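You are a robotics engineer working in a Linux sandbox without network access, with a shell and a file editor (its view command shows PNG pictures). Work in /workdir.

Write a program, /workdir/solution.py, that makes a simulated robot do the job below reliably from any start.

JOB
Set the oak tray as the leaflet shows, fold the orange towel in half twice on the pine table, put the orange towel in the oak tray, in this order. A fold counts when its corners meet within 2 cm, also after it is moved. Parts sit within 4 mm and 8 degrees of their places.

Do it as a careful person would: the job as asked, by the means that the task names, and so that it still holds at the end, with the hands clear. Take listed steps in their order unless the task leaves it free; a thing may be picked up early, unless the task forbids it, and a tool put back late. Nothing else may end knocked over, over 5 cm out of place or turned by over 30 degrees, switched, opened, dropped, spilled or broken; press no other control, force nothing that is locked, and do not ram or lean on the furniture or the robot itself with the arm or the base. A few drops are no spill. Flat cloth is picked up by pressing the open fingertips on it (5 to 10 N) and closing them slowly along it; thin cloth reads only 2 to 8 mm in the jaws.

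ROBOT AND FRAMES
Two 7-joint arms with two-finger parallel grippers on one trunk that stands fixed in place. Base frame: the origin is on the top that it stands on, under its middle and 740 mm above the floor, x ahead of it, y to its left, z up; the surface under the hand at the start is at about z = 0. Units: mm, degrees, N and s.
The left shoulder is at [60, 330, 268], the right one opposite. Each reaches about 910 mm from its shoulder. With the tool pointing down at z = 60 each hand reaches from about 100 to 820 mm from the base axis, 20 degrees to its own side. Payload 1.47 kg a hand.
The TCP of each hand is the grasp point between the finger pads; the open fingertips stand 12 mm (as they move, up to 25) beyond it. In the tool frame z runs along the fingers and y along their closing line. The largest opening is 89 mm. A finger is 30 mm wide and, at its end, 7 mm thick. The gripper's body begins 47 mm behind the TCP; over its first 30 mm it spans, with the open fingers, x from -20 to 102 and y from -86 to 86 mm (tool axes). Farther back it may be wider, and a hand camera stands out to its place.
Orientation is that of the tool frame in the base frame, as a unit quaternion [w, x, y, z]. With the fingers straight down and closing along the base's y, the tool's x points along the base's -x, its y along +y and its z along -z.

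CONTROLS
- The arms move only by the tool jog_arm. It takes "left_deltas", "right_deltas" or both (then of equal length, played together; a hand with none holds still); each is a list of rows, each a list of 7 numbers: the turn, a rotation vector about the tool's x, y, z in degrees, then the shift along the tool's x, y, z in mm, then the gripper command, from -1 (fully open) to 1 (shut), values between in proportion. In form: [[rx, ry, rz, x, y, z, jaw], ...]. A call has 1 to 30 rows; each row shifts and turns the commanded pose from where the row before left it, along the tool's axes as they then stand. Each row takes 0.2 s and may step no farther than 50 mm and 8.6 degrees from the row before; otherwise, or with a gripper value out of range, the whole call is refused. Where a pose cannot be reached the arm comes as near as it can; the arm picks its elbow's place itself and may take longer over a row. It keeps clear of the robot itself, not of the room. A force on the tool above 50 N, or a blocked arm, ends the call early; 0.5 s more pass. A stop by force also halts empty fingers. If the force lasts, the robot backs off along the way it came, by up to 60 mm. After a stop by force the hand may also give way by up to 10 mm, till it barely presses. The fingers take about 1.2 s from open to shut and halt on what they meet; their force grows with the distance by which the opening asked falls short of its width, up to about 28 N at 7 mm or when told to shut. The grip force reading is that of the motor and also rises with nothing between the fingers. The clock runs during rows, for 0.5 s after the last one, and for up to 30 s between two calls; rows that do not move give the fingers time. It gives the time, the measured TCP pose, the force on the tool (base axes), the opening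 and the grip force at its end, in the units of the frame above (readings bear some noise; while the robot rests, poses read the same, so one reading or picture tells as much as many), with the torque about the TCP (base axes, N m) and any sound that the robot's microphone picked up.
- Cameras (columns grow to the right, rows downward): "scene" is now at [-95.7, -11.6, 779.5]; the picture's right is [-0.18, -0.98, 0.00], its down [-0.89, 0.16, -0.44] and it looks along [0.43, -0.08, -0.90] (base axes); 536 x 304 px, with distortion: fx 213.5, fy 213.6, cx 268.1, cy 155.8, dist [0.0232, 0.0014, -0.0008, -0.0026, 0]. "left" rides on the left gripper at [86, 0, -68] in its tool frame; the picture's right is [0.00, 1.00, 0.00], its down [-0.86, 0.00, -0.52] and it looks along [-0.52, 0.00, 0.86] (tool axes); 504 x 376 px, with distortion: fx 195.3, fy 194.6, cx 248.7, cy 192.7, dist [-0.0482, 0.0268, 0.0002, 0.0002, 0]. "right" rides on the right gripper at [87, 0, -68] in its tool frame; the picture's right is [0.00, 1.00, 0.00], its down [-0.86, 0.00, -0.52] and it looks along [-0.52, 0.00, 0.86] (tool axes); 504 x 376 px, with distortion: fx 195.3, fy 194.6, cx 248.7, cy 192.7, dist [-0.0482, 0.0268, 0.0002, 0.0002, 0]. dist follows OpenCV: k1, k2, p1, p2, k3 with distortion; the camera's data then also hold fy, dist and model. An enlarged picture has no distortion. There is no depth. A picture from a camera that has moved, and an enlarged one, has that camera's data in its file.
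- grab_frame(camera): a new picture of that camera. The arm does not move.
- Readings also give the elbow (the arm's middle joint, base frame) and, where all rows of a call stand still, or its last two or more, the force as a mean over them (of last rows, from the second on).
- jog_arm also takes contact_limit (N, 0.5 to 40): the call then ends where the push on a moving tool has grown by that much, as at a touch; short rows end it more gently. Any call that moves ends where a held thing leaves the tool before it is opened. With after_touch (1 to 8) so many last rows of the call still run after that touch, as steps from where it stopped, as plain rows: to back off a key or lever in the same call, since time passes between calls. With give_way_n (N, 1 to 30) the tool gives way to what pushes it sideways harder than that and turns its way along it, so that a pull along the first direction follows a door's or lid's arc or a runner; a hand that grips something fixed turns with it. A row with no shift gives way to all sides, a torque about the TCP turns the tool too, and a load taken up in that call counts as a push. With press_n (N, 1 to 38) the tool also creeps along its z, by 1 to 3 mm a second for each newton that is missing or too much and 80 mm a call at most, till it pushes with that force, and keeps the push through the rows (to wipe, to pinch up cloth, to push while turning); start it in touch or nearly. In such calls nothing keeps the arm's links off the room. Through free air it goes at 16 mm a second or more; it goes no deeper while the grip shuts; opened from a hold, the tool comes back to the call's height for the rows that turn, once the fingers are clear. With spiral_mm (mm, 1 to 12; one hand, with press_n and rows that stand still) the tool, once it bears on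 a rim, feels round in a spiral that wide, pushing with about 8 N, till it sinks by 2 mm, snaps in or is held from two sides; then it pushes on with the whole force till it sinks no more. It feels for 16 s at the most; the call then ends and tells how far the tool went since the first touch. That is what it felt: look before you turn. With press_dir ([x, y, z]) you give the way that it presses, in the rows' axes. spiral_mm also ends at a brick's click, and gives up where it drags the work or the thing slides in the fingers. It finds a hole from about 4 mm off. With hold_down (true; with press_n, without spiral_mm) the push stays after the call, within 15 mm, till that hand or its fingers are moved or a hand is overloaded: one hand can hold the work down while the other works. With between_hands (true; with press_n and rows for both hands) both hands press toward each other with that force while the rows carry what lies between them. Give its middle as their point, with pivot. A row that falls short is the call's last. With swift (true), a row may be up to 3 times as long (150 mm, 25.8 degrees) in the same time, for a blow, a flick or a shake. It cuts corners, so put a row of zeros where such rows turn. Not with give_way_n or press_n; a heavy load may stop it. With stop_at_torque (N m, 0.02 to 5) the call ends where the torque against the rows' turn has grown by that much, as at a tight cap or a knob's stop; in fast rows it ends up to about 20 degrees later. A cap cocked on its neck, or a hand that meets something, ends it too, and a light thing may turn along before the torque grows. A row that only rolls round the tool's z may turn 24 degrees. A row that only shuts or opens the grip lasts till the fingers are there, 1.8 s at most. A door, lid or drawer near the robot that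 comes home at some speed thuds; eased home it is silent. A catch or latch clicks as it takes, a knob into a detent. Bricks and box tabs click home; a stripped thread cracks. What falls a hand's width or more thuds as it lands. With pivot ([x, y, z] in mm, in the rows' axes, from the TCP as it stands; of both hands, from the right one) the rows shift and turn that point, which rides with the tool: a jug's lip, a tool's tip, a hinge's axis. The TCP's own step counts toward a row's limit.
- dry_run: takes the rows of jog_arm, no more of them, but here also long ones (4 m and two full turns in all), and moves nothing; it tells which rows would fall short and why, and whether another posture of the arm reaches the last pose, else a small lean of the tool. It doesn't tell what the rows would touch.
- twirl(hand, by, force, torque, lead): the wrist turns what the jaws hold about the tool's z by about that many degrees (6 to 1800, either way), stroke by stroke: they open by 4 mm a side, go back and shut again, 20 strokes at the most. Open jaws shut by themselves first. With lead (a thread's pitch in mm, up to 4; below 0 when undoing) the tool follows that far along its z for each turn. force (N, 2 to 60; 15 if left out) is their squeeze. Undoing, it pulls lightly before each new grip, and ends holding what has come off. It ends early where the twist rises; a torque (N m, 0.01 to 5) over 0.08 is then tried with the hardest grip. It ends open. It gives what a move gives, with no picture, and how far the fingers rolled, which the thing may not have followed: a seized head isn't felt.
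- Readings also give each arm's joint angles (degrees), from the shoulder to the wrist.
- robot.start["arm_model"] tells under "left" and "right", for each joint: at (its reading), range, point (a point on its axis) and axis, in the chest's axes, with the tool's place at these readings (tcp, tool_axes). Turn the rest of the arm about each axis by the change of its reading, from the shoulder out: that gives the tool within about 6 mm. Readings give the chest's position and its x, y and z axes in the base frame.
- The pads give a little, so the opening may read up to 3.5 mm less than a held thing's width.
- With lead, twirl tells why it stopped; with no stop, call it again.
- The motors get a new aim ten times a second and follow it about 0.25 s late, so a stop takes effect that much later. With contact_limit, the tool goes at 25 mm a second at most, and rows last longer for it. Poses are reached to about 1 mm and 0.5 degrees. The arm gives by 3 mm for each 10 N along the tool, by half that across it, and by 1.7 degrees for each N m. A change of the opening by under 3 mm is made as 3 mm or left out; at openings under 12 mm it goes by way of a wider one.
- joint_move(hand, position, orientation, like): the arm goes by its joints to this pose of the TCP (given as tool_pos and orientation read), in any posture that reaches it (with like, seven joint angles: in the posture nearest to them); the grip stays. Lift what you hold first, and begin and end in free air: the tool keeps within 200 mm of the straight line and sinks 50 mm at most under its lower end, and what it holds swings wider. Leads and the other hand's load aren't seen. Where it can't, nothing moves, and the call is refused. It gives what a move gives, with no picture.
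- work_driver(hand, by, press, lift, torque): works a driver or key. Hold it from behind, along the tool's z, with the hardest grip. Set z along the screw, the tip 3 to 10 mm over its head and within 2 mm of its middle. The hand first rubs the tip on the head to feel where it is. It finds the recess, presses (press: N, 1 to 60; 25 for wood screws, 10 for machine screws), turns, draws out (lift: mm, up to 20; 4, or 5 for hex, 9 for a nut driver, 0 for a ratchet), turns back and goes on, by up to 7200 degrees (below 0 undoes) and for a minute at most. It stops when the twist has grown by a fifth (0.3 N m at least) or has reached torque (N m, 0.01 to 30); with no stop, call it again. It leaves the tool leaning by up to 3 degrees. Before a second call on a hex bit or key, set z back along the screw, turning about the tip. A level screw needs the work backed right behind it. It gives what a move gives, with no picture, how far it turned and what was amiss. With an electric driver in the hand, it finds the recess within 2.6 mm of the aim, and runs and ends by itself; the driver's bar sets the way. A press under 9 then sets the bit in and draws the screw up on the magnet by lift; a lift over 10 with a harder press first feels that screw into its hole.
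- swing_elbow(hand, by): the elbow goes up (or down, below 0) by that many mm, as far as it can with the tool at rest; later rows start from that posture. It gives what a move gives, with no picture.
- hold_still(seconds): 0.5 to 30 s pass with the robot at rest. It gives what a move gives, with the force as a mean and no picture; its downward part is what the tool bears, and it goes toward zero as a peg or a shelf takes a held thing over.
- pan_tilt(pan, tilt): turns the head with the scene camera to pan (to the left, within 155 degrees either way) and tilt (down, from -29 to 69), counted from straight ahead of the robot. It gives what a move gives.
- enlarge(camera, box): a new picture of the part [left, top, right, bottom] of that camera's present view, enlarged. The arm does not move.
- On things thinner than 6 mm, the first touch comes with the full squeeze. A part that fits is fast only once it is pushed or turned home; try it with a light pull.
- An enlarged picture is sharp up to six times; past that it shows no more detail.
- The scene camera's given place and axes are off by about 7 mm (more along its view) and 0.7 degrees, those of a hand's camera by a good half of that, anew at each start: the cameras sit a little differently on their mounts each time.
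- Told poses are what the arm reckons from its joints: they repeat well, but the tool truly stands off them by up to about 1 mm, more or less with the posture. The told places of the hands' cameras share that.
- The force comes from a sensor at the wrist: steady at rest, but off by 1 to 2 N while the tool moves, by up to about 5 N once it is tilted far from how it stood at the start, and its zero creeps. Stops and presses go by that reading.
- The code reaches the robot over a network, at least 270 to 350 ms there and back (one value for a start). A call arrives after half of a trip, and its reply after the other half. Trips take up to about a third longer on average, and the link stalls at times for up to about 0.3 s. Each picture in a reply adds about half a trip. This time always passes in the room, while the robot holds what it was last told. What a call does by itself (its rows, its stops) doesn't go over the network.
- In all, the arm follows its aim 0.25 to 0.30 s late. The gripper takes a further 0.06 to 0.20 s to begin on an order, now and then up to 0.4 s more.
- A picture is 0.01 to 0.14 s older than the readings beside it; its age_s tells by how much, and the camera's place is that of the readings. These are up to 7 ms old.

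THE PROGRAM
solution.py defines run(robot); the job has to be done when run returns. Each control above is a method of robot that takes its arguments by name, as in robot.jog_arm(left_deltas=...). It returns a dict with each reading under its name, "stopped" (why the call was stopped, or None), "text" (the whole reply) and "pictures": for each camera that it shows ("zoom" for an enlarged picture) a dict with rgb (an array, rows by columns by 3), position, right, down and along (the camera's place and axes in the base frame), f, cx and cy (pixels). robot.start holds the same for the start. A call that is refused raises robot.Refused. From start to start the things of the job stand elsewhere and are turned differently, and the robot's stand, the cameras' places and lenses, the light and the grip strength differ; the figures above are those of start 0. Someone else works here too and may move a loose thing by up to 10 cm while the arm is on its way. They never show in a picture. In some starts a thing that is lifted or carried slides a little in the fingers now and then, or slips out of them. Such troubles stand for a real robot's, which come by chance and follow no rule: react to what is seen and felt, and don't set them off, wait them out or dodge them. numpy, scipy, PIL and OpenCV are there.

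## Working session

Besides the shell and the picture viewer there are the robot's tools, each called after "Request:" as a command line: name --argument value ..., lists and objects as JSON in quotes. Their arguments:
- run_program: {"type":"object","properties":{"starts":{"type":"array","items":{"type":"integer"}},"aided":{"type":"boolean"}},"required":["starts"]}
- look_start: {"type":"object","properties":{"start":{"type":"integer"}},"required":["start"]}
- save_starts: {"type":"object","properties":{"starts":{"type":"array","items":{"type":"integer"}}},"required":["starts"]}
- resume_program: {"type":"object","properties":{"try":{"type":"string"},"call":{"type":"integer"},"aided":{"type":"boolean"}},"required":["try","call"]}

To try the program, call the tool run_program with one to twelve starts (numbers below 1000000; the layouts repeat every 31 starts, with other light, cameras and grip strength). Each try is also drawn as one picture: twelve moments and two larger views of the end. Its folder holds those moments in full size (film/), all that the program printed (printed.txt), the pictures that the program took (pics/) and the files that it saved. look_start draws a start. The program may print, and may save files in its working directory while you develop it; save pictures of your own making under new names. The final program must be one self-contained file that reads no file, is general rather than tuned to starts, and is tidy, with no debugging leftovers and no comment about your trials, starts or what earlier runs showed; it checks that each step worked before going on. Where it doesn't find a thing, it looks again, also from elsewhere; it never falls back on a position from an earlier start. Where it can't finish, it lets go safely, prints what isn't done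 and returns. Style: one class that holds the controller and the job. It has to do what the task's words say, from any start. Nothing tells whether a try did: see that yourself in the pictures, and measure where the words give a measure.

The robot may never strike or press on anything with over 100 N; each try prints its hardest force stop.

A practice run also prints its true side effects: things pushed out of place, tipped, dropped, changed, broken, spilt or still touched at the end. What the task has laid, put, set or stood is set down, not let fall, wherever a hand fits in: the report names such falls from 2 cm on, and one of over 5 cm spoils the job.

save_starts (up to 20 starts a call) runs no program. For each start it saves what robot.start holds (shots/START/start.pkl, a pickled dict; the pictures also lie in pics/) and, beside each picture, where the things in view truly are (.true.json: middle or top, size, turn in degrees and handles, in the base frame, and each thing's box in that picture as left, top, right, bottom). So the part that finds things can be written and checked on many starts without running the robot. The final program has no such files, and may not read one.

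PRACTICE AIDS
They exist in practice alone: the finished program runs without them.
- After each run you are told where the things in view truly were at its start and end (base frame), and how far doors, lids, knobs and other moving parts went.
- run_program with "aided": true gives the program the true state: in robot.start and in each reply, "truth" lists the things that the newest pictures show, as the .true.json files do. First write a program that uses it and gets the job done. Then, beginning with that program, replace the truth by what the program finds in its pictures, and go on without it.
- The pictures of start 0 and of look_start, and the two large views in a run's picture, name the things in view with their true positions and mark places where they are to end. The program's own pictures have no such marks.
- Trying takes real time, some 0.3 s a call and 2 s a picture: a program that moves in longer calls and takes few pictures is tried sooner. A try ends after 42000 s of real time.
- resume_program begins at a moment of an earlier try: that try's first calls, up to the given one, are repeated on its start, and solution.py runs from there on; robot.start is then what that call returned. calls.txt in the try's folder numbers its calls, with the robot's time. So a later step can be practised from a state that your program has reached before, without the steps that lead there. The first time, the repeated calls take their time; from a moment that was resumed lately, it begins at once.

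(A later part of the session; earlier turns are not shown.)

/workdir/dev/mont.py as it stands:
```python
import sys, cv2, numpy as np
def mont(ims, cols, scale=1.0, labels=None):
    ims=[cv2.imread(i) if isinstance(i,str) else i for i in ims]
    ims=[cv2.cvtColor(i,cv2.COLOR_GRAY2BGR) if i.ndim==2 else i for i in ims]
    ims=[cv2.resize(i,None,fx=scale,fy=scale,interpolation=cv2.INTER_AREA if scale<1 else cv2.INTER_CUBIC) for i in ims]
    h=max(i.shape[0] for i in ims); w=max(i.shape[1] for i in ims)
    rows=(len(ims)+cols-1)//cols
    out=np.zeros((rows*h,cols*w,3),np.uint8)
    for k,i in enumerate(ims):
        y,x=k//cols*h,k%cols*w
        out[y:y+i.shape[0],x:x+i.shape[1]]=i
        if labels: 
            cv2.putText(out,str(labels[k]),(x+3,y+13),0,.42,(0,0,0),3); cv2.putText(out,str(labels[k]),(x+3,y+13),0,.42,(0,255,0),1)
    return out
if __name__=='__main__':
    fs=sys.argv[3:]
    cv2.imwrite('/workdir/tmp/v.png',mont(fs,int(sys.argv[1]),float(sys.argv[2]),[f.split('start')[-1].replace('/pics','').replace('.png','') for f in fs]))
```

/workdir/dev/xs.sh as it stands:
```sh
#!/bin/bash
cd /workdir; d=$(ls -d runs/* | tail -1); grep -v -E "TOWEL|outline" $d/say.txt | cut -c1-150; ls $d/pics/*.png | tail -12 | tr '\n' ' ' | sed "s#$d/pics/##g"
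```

Request:
resume_program --try "043_start2" --call 429 --aided true

```text
start 2: the program ran to its end; ended at 1079 s after 43 calls; force stops 0; side effects: none; picture: runs/050_start2/film.png
truly, at the start (base frame, mm): oak tray middle [577.0, -214.0, 12.0], turned 90.0 degrees; teal miniature middle [405.0, -7.0, 36.0], turned -28.0 degrees; pink miniature middle [334.0, 48.0, 44.0], turned -136.0 degrees; yellow miniature middle [345.0, -65.0, 44.0], turned 90.0 degrees; stoneware crock middle [345.0, -130.0, 31.0], turned 90.0 degrees; wide cork middle [345.0, -200.0, 19.0], turned 90.0 degrees; china dish middle [312.0, -352.0, 20.0], turned -139.0 degrees; olive soap tablet middle [329.0, -261.0, 19.0], turned 117.0 degrees; orange towel middle [642.0, 143.0, 20.0], its own corners [[635.0, 215.0, 3.0], [526.0, 124.0, 15.0], [714.0, 82.0, 3.0], [720.0, 192.0, 3.0]], 31% lying open; pine table top [340.0, -110.0, 0.0], turned -90.0 degrees; oak tray top [577.0, -252.0, 6.0], turned 90.0 degrees; oak tray leaflet middle [172.0, -58.0, 133.0], turned 91.0 degrees; toiletries board middle [345.0, -150.0, 4.0], turned 90.0 degrees
truly, at the end (base frame, mm): oak tray middle [577.0, -214.0, 12.0], turned 90.0 degrees; teal miniature middle [549.0, -123.0, 42.0], turned -29.0 degrees; pink miniature middle [364.0, 26.0, 44.0], turned -140.0 degrees; yellow miniature middle [367.0, -87.0, 44.0], turned 86.0 degrees; stoneware crock middle [363.0, -153.0, 31.0], turned 86.0 degrees; wide cork middle [359.0, -222.0, 19.0], turned 86.0 degrees; china dish middle [315.0, -372.0, 20.0], turned -143.0 degrees; olive soap tablet middle [339.0, -282.0, 19.0], turned 113.0 degrees; orange towel middle [578.0, -225.0, 20.0], its own corners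 [[673.0, -281.0, 19.0], [669.0, -294.0, 15.0], [658.0, -303.0, 9.0], [635.0, -309.0, 18.0]], 26% lying open; pine table top [340.0, -110.0, 0.0], turned -90.0 degrees; oak tray top [577.0, -252.0, 6.0], turned 90.0 degrees; toiletries board middle [362.0, -173.0, 4.0], turned 86.0 degrees; yellow t-shirt middle [606.0, -542.0, 31.0], its own corners (two of the hem, then the upper outer ends) [[574.0, -553.0, 9.0], [600.0, -560.0, 1.0], [664.0, -628.0, 1.0], [579.0, -442.0, 2.0]], the middle of its top edge [649.0, -525.0, 2.0], 22% lying open
```

```bash
cd /workdir; dev/xs.sh; d=runs/050_start2; python3 dev/mont.py 5 0.75 $(ls $d/pics/*_right.png | sed -n 2,4p) $(ls $d/c*.jpg | tail -n +2)
```

```text
#11 touch l [581.9, 178.7, 32.2] [1.1,.80,6.2]
#12 grip [l,9.9,26.6]
#16 RESULT drawn 17 9 [[1,0,-3],[-1,-5,-8],[2,0,9],[-3,4,3]] [686,130,11]
#22 RESULT fold2 18 10 [[2,0,-3],[-2,-5,-8],[2,0,9],[-2,5,3]] [687,132,11]
#22 top 41
#22 nose [539,19.6,.00] 44 [-6.8,29.3,26.4]
#30 force [.50,-.10,-1.7]
#32 grip [r,12.0,25.9]
#35 RESULT hang 51 38 [[-4,-4,-11],[-20,-10,-7],[17,-1,28],[7,14,-9]] [780,-284,78]
#35 11.5
#37 RESULT drawn 48 48 [[10,3,0],[0,-6,-6],[-24,-12,4],[14,16,4]] [659,-296,15]
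#43 RESULT end 47 47 [[10,3,0],[-1,-6,-6],[-24,-12,3],[14,16,4]] [658,-296,15]
487_left.png 489_left.png 498_scene.png 502_left.png 504_left.png 510_right.png 512_right.png 515_right.png 517_scene.png 519_scene.png 523_right.png 525_right.png 
```

View /workdir/tmp/v.png

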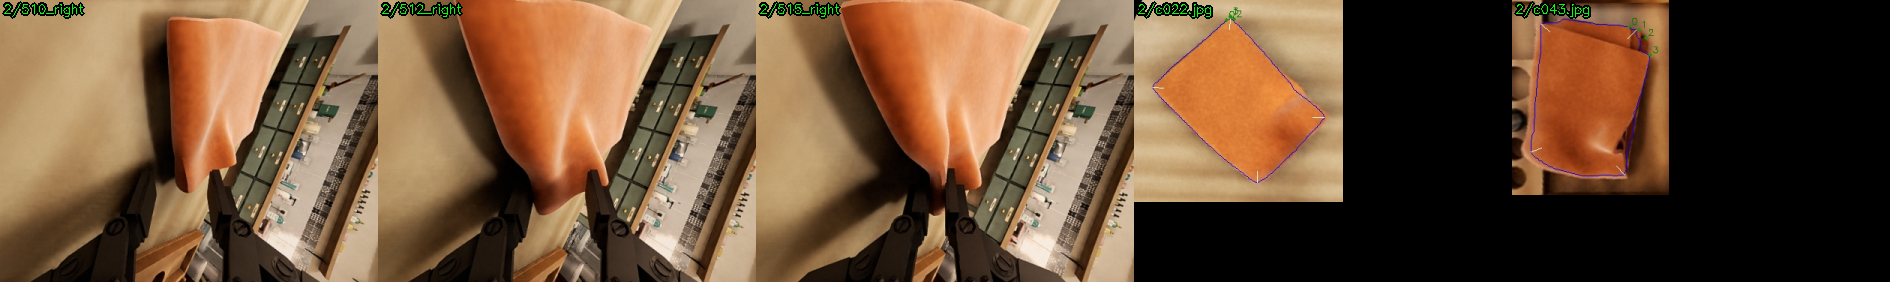

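```bash
cd /workdir; ls; ls src dev; wc -l src/*
```

```text
__pycache__
dev
pics
runs
shots
solution.py
src
start0
tmp
dev:
base.py
data.py
e1.py
e2.py
e3.py
e4.py
e5.py
e6.py
ed.py
lib.py
m_t.py
m_tray.py
m_x.py
mk.sh
mont.py
show.sh
tr.sh
trace.py
tw.sh
var.sh
x.sh
xs.sh

src:
0_geometry.py
1_vision.py
2_cloth.py
3_arm.py
4_control.py
5_tray.py
6_towel.py
  149 src/0_geometry.py
  333 src/1_vision.py
   62 src/2_cloth.py
   88 src/3_arm.py
  284 src/4_control.py
  243 src/5_tray.py
  250 src/6_towel.py
 1409 total
```

```bash
cd /workdir; cat src/0_geometry.py src/2_cloth.py src/4_control.py
```

```text
"""Sets the oak tray as the leaflet shows, folds the orange towel twice and lays it in the tray.

Lengths are mm, angles degrees. A pose is a pair (position, axes) in the base frame.
"""
import contextlib
import itertools

import cv2
import numpy as np
from scipy.ndimage import gaussian_filter1d, minimum_filter1d
from scipy.optimize import least_squares
from scipy.signal import correlate
from scipy.spatial import KDTree
from scipy.spatial.transform import Rotation

SHOULDER = {"left": np.array([60.0, 330.0, 268.0]), "right": np.array([60.0, -330.0, 268.0])}
SIDE = {"left": -1, "right": 1}
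FULL_OPEN = 88.8
FAR_EDGE, TOWEL = 730, (395, 275)
AHEAD, LEFT, UP = np.eye(3)


class Setback(Exception):
    """A step did not work; it may be tried again."""


# ---------------------------------------------------------------- geometry

def other(hand):
    return "left" if hand == "right" else "right"


def rot(vector):
    return Rotation.from_rotvec(vector, degrees=True).as_matrix()


def rotvec(matrix):
    return Rotation.from_matrix(matrix).as_rotvec(degrees=True)


def norm(v):
    return np.linalg.norm(v, axis=-1)


def unit(v):
    return np.asarray(v, float) / np.maximum(norm(v), 1e-9)[..., None]


def bearing(v):
    return float(np.degrees(np.arctan2(v[1], v[0])))


def toward(angle):
    return np.array([np.cos(np.radians(angle)), np.sin(np.radians(angle)), 0.0])


def angle_between(a, b):
    return np.degrees(np.arccos(np.clip((unit(a) * unit(b)).sum(-1), -1, 1)))


def swing(a, b):
    """The shortest rotation vector that takes direction a to b."""
    return unit(np.cross(a, b)) * angle_between(a, b)


def wrap(angle, period=360):
    return (angle + period / 2) % period - period / 2


def at(p, z):
    return np.array([p[0], p[1], z], float)


def placed(pose, points):
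    return pose[0] + np.asarray(points, float) @ pose[1].T


def within(pose, points):
    return (np.asarray(points, float) - pose[0]) @ pose[1]


def compose(outer, inner):
    return placed(outer, inner[0]), outer[1] @ inner[1]


def inverse(pose):
    return -pose[0] @ pose[1], pose[1].T


def raised(pose, by):
    return pose[0] + by * UP, pose[1]


def attitude(heading, lean=0.0, lean_to=0.0):
    """Tool axes with the camera side at `heading` and the fingers leaning from straight down toward `lean_to`."""
    return rot(np.cross(toward(lean_to), UP) * lean) @ rot(UP * heading) @ np.diag([1.0, -1.0, -1.0])


def split(axes):
    """The heading of tool axes and their lean as a rotation vector."""
    lean = swing(-UP, axes[:, 2])
    return bearing(rot(-lean) @ axes[:, 0]), lean


def tip_length(width):
    """How far the fingertips stand beyond the TCP at this opening."""
    return float(np.interp(width, [0, 20, 30, 40, 50, 70, FULL_OPEN], [24.5, 25.1, 24.8, 24.1, 22.7, 18.6, 12.1]))


def spot(point, axes, z):
    """The pose that puts the shut fingertips over `point`, their lowest edge at height z."""
    return at(point, z + 10 * abs(axes[2, 0]) + 4 * abs(axes[2, 1])) - 25 * axes[:, 2], axes


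def ring(z, x, y=None, corner=None):
    """A circle of radius x, or a rounded rectangle with half sides x and y, at height z."""
    y, corner = (x, x) if y is None else (y, corner)
    angles = np.radians(np.arange(5, 360, 10))
    c, s = np.cos(angles), np.sin(angles)
    return np.c_[np.sign(c) * (x - corner) + corner * c, np.sign(s) * (y - corner) + corner * s, np.full(36, z)]


def along_loop(loop, count):
    """Evenly spaced points round a closed polygon, and its direction at each."""
    sides = np.roll(loop, -1, 0) - loop
    ends = np.cumsum(norm(sides))
    marks = (np.arange(count) + 0.5) * ends[-1] / count
    i = np.searchsorted(ends, marks)
    return loop[i] + sides[i] - unit(sides[i]) * (ends[i] - marks)[:, None], unit(sides[i])


def hand_pieces(width):
    """Convex pieces of the fingers and the gripper's body, in tool axes."""
    tip, half = tip_length(width), width / 2
    pad = [(x, half + y, tip - back) for back, wide, thick in ((0, 10, 7), (30, 15, 14))
           for x in (-wide, wide) for y in (0, thick)]
    link = pad[4:] + [(x, y, -47) for x in (-17, 17) for y in (0.7 * half, 0.5 * half + 64)]
    body = list(itertools.product((-20, 40), (-60, 60), (-47, -77)))
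    return [np.array(piece) * [1, side, 1] for piece in (pad, link) for side in (1, -1)] + [np.array(body, float)]


def hand_cloud(width):
    """Points spread through the fingers, the gripper's body, the camera and the wrist, in tool axes."""
    rest = [((40, 102), (-22, 22), (-47, -95)), ((-42, 42), (-42, 42), (-105, -200))]
    pieces = hand_pieces(width) + [np.array(list(itertools.product(*spans))) for spans in rest]
    return np.concatenate([np.linspace(a, b, 4) for piece in pieces for a, b in itertools.combinations(piece, 2)])


SIDEWAYS = attitude(80, 75, 80)


def cloth_patch(redness, share):
    """The largest patch that is redder than wood, cut off at a share of its own redness: its mask and its border."""
    level, mask, border = 0.52, np.zeros(redness.shape, bool), np.zeros((1, 2), np.int32)
    for _ in range(2):
        loops = cv2.findContours(cv2.morphologyEx(np.uint8(redness > level), cv2.MORPH_OPEN, np.ones((3, 3))),
                                 cv2.RETR_EXTERNAL, cv2.CHAIN_APPROX_NONE)[0]
        if loops:
            border = max(loops, key=cv2.contourArea)[:, 0]
            mask = cv2.fillPoly(np.zeros(redness.shape, np.uint8), [border], 1) > 0
            level = share * np.median(redness[mask])
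    return mask, border


class Outline:
    """The border of the towel on a level, where all views that show a spot agree on its colour."""
    SPOTS = np.stack(np.meshgrid(np.arange(250, 750, 1.5), np.arange(-560, 660, 1.5), 0.0, indexing="ij"), -1)[:, :, 0]

    def __init__(self, views, height, allowed, share=0.54):
        pixels = [view.project(self.SPOTS + height * UP) for view in views]
        seen = np.array([sample(view.clear, px) for view, px in zip(views, pixels)]) > 0
        redness = np.where(seen, [sample(view.redness(), px) for view, px in zip(views, pixels)], 9).min(0)
        mask, border = cloth_patch(redness * (seen.any(0) & allowed), share)
        self.inside, self.area = self.SPOTS[::3, ::3][mask[::3, ::3]], 1.5 ** 2 * mask.sum()
        if self.area < 4000:
            raise Setback("the towel is not to be seen")
        loop = gaussian_filter1d(self.SPOTS[border[:, 1], border[:, 0]], 1.2, axis=0, mode="wrap")
        self.points = along_loop(loop, int(norm(np.roll(loop, 1, 0) - loop).sum() / 2) + 1)[0]
        self.middle = (self.points.min(0) + self.points.max(0)) / 2

    def tips(self):
        """The corners, sharpest first: each one's point, the direction into the cloth, and its angle."""
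        back, ahead = (unit(np.roll(self.points, shift, 0) - self.points) for shift in (14, -14))
        angles = np.where(np.cross(ahead, back)[:, 2] > 0, angle_between(ahead, back), 180)
        sharp = np.flatnonzero((angles < 135) & (angles == minimum_filter1d(angles, 25, mode="wrap")))
        return [(self.points[i], bearing(ahead[i] + back[i]), angles[i]) for i in sharp[np.argsort(angles[sharp])]]

    def frame(self, along):
        """The pose and half sizes of the rectangle round the cloth, its x axis the long side nearest to `along`."""
        middle, sides, angle = cv2.minAreaRect(np.float32(self.points[:, :2]))
        angle = along + wrap(angle + 90 * (sides[1] > sides[0]) - along, 180)
        return (at(middle, 0), rot(UP * angle)), np.array([max(sides), min(sides)]) / 2

    def section(self, pose, low, high):
        """Where the two sides of the cloth cross the y axis of a pose, on average over a stretch of its x axis."""
        x, y, _ = within(pose, self.points).T
        sides = [y[(x > low) & (x < high) & (y * side > 0)] for side in (-1, 1)]
        return np.array([np.median(side) if len(side) else 0 for side in sides])


def lowest_corner(views):
    """The lowest point of a hanging cloth, where the lines of sight to it meet, and by how much they miss."""
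    eyes, crossers = [], []
    for view in views:
        rays = view.sight(cloth_patch(view.redness() * view.clear, 0.56)[1]) @ view.pose[1].T
        slopes = rays[:, 2] / np.maximum(rays @ unit(at(view.pose[1][:, 2], 0)), 0.05)
        ray = unit(rays[slopes < slopes.min() + 0.008].mean(0))
        eyes.append(view.pose[0])
        crossers.append(np.eye(3) - np.outer(ray, ray))
    point = np.linalg.lstsq(np.concatenate(crossers), np.concatenate([c @ e for c, e in zip(crossers, eyes)]))[0]
    return point, max(norm(c @ (point - e)) for c, e in zip(crossers, eyes))


# ---------------------------------------------------------------- controller and job

class Job:
    GRIP_HEIGHT = {"yellow": 4, "pink": 4, "teal": 4, "crock": 6, "cork": 6.5, "dish": 9, "soap": 7}
    HOLDER = {"cork": "crock", "soap": "dish"}
    SEAT_HEIGHT = {"cork": 25.5, "soap": 13}
    SURVEY = {"left": [(450, 300, 300, -135, 0, 0), (540, 320, 240, -90, 30, -20), (470, 260, 250, -45, 0, 0),
                       (480, 200, 210, -10, 28, -90), (500, 330, 230, 10, 22, 150), (480, 420, 280, -60, 20, 30),
                       (450, 500, 300, -90, 0, 0)],
              "right": [(450, -260, 300, 135, 0, 0), (580, -250, 240, 90, 30, 0), (520, -240, 230, 45, 0, 0),
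                        (430, -270, 230, 0, 22, 180), (450, -110, 230, 0, 0, 0), (430, 80, 220, -15, 25, 110),
                        (520, -20, 230, -60, 0, 0)]}

    def __init__(self, robot):
        self.robot, self.last = robot, robot.start
        self.arms = {hand: Arm(hand, robot.start["arm_model"][hand]) for hand in SIDE}
        self.opening = {hand: FULL_OPEN for hand in SIDE}
        self.mount = {camera: np.zeros(6) for camera in ("scene", *SIDE)}
        self.lens = {hand: View(robot.start["pictures"][hand], np.zeros(6)) for hand in SIDE}
        for hand, lens in self.lens.items():
            lens.pose = compose(inverse(self.pose(hand)), lens.told)
        self.where, self.match, self.set, self.held = {}, {}, [], None
        self.cloth = np.zeros((0, 3))

    # ------------------------------------------------------------ moving

    def call(self, control, **arguments):
        reply = getattr(self.robot, control)(**arguments)
        if "left_tool_pos" in reply:
            self.last = reply
        if self.held:
            name, hand, hold = self.held
            if "left the tool" in reply["text"] or self.width(hand) < 12:
                self.held = None
            else:
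                self.where[name] = compose(self.pose(hand), inverse(hold))
        return reply

    def pose(self, hand):
        w, *vector = self.last[hand + "_orientation"]
        return np.array(self.last[hand + "_tool_pos"], float), Rotation.from_quat([*vector, w]).as_matrix()

    def width(self, hand):
        return self.last[hand + "_width"]

    def joints(self, hand):
        return np.array([self.last[hand + "_joint angles"]], float)

    def here(self, hand):
        return coordinates(hand, self.pose(hand), self.joints(hand)[0, 6])

    def jaw(self, hand):
        return float(1 - 2 * min(self.opening[hand] / FULL_OPEN, 1))

    def transit(self, hand, legs, end, sway):
        """The room of the arm and the hand while the joints turn from posture to posture, for many such ways."""
        arm, start = self.arms[hand], self.pose(hand)
        corners = np.r_[np.concatenate(hand_pieces(self.width(hand))), [[102, 0, -47]]]
        floor = min(placed(start, corners)[:, 2].min(), placed(end, corners)[:, 2].min(), 120) - 25
        margins = []
        for i in range(1, 2 * len(legs) - 2):
            between = (legs[i // 2] + legs[(i + 1) // 2]) / 2
            tcp, tool = arm.forward(between)[:2]
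            margins += [arm.room(between) + 4, tcp[:, 2] + (tool[:, 2] @ corners.T).min(1) - floor,
                        sway + 10 - norm(tcp - start[0] - i / (2 * len(legs) - 2) * (end[0] - start[0])),
                        tcp[:, 2] - min(start[0][2], end[0][2]) + 45]
        return np.min(margins, 0)

    def plan(self, hand, path, sway=150):
        """The room that the arm has along a path, and the postures to go through first if the present one won't do.

        The posture may change on the way to the path's start, or beforehand with the tool at rest.
        """
        arm, now, start = self.arms[hand], self.joints(hand), self.pose(hand)
        best = arm.rehearse(now, tracks({hand: self.here(hand)}, {hand: path}, 50, 12)[hand][1:]).min(), []
        for end, *rest in (path, [start, *path]):
            postures = arm.postures(end) if best[0] < 10 else []
            if len(postures):
                legs, change = np.linspace(now, postures, 5), abs(postures - now).max(1)
                if end is start:
                    legs = np.array([arm.reach(leg, start, 6)[0] for leg in legs])
                room = arm.rehearse(postures, tracks({hand: coordinates(hand, end)}, {hand: rest}, 50, 12)[hand]).min(0)
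                room = np.minimum(room, self.transit(hand, legs, end, sway))
                i = np.argmax(np.minimum(room, 16) - change / 40)
                size = change[i] / 40 if end is start else abs(postures[i, 0] - now[0, 0]) / 80
                if room[i] > best[0] + 2:
                    best = room[i], legs[[4] if size < 1 else [2, 4] if size < 2 else [1, 2, 3, 4], i]
        return best

    def ready(self, hand, path, sway=150, least=-6):
        """Goes to the start of a path, in a posture from which the arm can follow all of it."""
        room, legs = self.plan(hand, path, sway)
        if room < least:
            raise Setback(f"the {hand} arm has no room for that")
        with contextlib.suppress(self.robot.Refused):
            for leg in legs:
                (tcp,), (tool,) = self.arms[hand].forward(leg[None])[:2]
                *vector, w = Rotation.from_matrix(tool).as_quat().tolist()
                self.call("joint_move", hand=hand, position=tcp.tolist(), orientation=[w, *vector], like=leg.tolist())
        self.move(hand, path[0])

    def follow(self, paths, step=45, **options):
        """Moves the hands through their waypoints. With a contact limit, tells whether something was touched."""
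        rows = {}
        for hand, poses in tracks({hand: self.here(hand) for hand in paths}, paths, step, 8).items():
            arm, now = self.arms[hand], self.joints(hand)
            if arm.rehearse(now, poses)[0, 0] < min(-12, arm.room(now)[0] - 5):
                raise Setback(f"the {hand} arm would run out of room")
            steps = [compose(inverse(a), b) for a, b in zip(poses, poses[1:])]
            rows[hand + "_deltas"] = [np.r_[rotvec(turn), shift, self.jaw(hand)].tolist() for shift, turn in steps]
        for first in range(0, len(steps), 30):
            reply = self.call("jog_arm", **{key: value[first:first + 30] for key, value in rows.items()}, **options)
            if reply["stopped"] and "contact_limit" in options and "left the tool" not in reply["stopped"]:
                return True
            if reply["stopped"] or "out of reach" in reply["text"]:
                raise Setback(reply["stopped"] or "a pose is out of reach")
        return False

    def move(self, hand, *path, **options):
        return self.follow({hand: path}, **options)

    def grip(self, hands, width):
        """Opens or shuts the jaws. A grip that stalls before it squeezes is eased and shut again."""
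        self.opening.update({hand: width for hand in hands})
        self.call("jog_arm", **{hand + "_deltas": [[0] * 6 + [self.jaw(hand)]] for hand in hands})
        for hand in list(hands) * 2:
            if width == 0 and self.last[hand + "_gripper_force"] < 13:
                eased = 1 - 2 * min((self.width(hand) + 6) / FULL_OPEN, 1)
                self.call("jog_arm", **{hand + "_deltas": [[0] * 6 + [eased], [0] * 6 + [1]]})

    def press(self, hand, force, **options):
        self.call("jog_arm", **{hand + "_deltas": [[0] * 6 + [self.jaw(hand)]] * 7}, press_n=force, **options)

    def rise(self, hand, height):
        position, axes = self.pose(hand)
        if position[2] < height - 5:
            self.move(hand, (at(position, height), axes), step=30)

    def park(self, hand):
        home = np.array([440.0, -470 * SIDE[hand], 290]), attitude(70 * SIDE[hand])
        if norm(self.pose(hand)[0] - home[0]) > 50:
            self.rise(hand, 170)
            if self.plan(hand, [home])[0] < 4:
                self.rise(hand, 260)
            self.ready(hand, [home], sway=200, least=-12)

    def clearance(self, points, ignore=(), table=True):
        """How near points come to the table, the cloths and the other things."""
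        gaps = [points[:, 2].min() + 3] * table
        for name, pose in self.where.items():
            x, y, z = within(pose, points).T
            if name == "leaflet":
                gaps.append(np.maximum(0.877 * (x - 94) + 0.48 * z, abs(y) - 210).min())
            elif name == "tray":
                outside = np.max([abs(x) - 135, abs(y) - 140, z + 3 - np.where(x > 53, WELL_TOP, TRAY_RIM)], 0)
                in_bay = np.min([88 - abs(x - BAY_MIDDLE[0]), 131 - abs(y), z + 3 - TRAY_FLOOR], 0)
                gaps.append(np.maximum(outside, in_bay).min() + 99 * (name in ignore))
            elif name not in ignore:
                gaps.append(SHAPES[name].distance(pose, points).min())
        if len(self.cloth):
            gaps.append(np.maximum(KDTree(self.cloth[:, :2]).query(points[:, :2])[0], points[:, 2] - 80).min() + 2)
        return min(gaps)

    # ------------------------------------------------------------ looking

    def view_of(self, camera, picture):
        pieces = [placed(self.pose(camera), piece) for piece in hand_pieces(self.width(camera))] if camera in SIDE else []
        return View(picture, self.mount[camera], pieces)

    def look(self, camera):
        return self.view_of(camera, self.call("grab_frame", camera=camera)["pictures"][camera])

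    def close_up(self, hand, point, radius):
        lens = self.lens[hand]
        corners = within(self.pose(hand), point) + box((-radius, radius), (-radius, radius), [0]) @ lens.pose[1].T
        pixels = np.int32(np.clip(lens.project(corners), 0, np.array(lens.clear.shape[::-1]) - 1))
        if np.ptp(pixels, axis=0).min() < 40:
            return self.look(hand)
        reply = self.call("enlarge", camera=hand, box=np.r_[pixels.min(0), pixels.max(0)].tolist())
        return self.view_of(hand, reply["pictures"]["zoom"])

    def survey(self):
        """Looks the table over with both hands, calibrates their cameras and finds everything."""
        views = {hand: [self.look(hand)] for hand in SIDE}
        self.follow({hand: [(at(self.pose(hand)[0] * [0.9, 1, 1], 300), self.pose(hand)[1])] for hand in SIDE})
        for stops in zip(*self.SURVEY.values()):
            self.follow({hand: [(np.array(stop[:3], float), attitude(*stop[3:]))] for hand, stop in zip(SIDE, stops)})
            for hand in SIDE:
                views[hand].append(self.look(hand))
        for hand in SIDE:
            self.mount[hand] = calibrate(views[hand])
            for view in views[hand]:
                view.remount(self.mount[hand])
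        for name in ("leaflet", "tray", "board", *PARTS):
            self.where[name] = search(name, views["right"][2:] + views["left"][3:5], self.open_table(name))[1]
        self.cloth = Outline(views["left"][1:4], 12, self.bare_table()).inside
        sheet = [(94 - z * 145 / 265, y, z) for z, count in ((265, 22), (200, 8), (130, 8), (60, 8))
                 for y in np.linspace(-210, 210, count)]
        for arm in self.arms.values():
            arm.leaflet = placed(self.where["leaflet"], sheet)

    def open_table(self, name):
        if name == "leaflet":
            return GRID[..., 0] < 320
        x, y, _ = np.moveaxis(within(self.where["leaflet"], GRID), -1, 0)
        in_reach = np.min([norm(GRID - at(shoulder, 0)) for shoulder in SHOULDER.values()], 0) < 690
        return ((x > 105) | (abs(y) > 220)) & (abs(GRID[..., 0] - 450) < 270) & in_reach

    def bare_table(self):
        """The spots of an outline that are not on the tray or the board, whose wood is nearly the towel's colour."""
        return np.all([SHAPES[name].distance(self.where[name], Outline.SPOTS + 4 * UP) > 5 for name in ("tray", "board")], 0)

    def find_again(self, name, tried):
        """Looks the whole table over for a thing that is not at the spots tried."""
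        self.park("left")
        self.rise("right", 200)
        views = []
        for stop in self.SURVEY["right"][1:]:
            self.ready("right", [(np.array(stop[:3], float), attitude(*stop[3:]))])
            views.append(self.look("right"))
        untried = np.all([norm(GRID - at(point, 0)) > 35 for point in tried], 0)
        self.where[name] = search(name, views, self.open_table(name) & untried)[1]

    def focus(self, name):
        """The point to look at: a part's middle, or the tray's next empty well."""
        if name in PARTS:
            return np.minimum(self.where[name][0], [np.inf, np.inf, 55])
        empty = [(80, 0.8 * well[1], WELL_TOP) for part, well in WELLS.items() if part not in self.set]
        return placed(self.where[name], (empty + [(50, 0, WELL_TOP)])[0])

    def view_on(self, hand, name):
        """A close view of a thing, less what the parts in the hand or in the tray cover."""
        view = self.close_up(hand, self.focus(name), 75 if name in PARTS else 300 if self.held or "dish" in self.set else 150)
        for part in self.set * (name == "tray") + list(self.held[:1] if self.held else ()):
            view.hide(placed(self.where[part], SHAPES[part].points))
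        return view

    def still_there(self, hand, name):
        view, before = self.view_on(hand, name), self.where[name]
        if name in PARTS:
            score, pose = refine(SHAPES[name], [view], before, [3, 3, 0], [0, 0, 4])
        else:
            score, pose = locate(name, [view], before, self.open_table(name))
        across = np.cross(pose[0] - before[0], unit(before[0] - view.pose[0]))
        return score > 0.45 * self.match[name] and norm(across) < (4 if name in PARTS else 6)

    def keep_track(self, views, but):
        """Follows loose parts that someone has moved, so that the hands keep clear of them."""
        for name in set(BRIGHT_PARTS) - {but, *self.set, self.held and self.held[0]}:
            points = placed(self.where[name], 0.7 * SHAPES[name].points)[None]
            in_sight = [view for view in views if sample(view.clear, view.project(points)).all()]
            if in_sight and colour_vote(SHAPES[name].colour, in_sight, points).mean() < 0.1:
                score, pose = search(name, views, self.open_table(name) & (norm(GRID - at(points[0, 0], 0)) < 125))
                if score > 0.25:
                    self.where[name] = pose

    def inspect(self, name):
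        """Measures a thing from opposite sides, and searches for it if it has gone."""
        tried, height = [], 210 if name == "tray" and "dish" in self.set else 150
        for attempt in range(6):
            middle, paths = self.focus(name), {}
            for hand in ("right", "left")[:1 + (name in PARTS)]:
                out = bearing(middle - SHOULDER[hand]) / 2 + 25 * (attempt % 2)
                headings = sorted((out - 75, out + 75), key=lambda heading: abs(heading - self.here(hand)[3]))
                paths[hand] = [(at(middle, height) + 15 * toward(heading), attitude(heading)) for heading in headings]
            hand = self.held[1] if self.held else max(paths, key=lambda hand: min(self.plan(hand, paths[hand])[0], 4))
            self.park(other(hand))
            self.rise(hand, 150)
            self.ready(hand, paths[hand])
            views, wide = [self.view_on(hand, name)], [self.look(hand)]
            self.move(hand, paths[hand][1])
            views.append(self.view_on(hand, name))
            self.keep_track(wide + [self.look(hand)], name)
            score, pose = locate(name, views, self.where[name], self.open_table(name))
            if score > 0.32 - 0.01 * attempt:
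                self.where[name], self.match[name] = pose, score
                if norm(self.focus(name) - middle) < 30:
                    return views
            elif attempt % 2:
                tried.append(middle)
                self.find_again(name, tried)
        raise Setback(f"the {name} is not to be seen")
```

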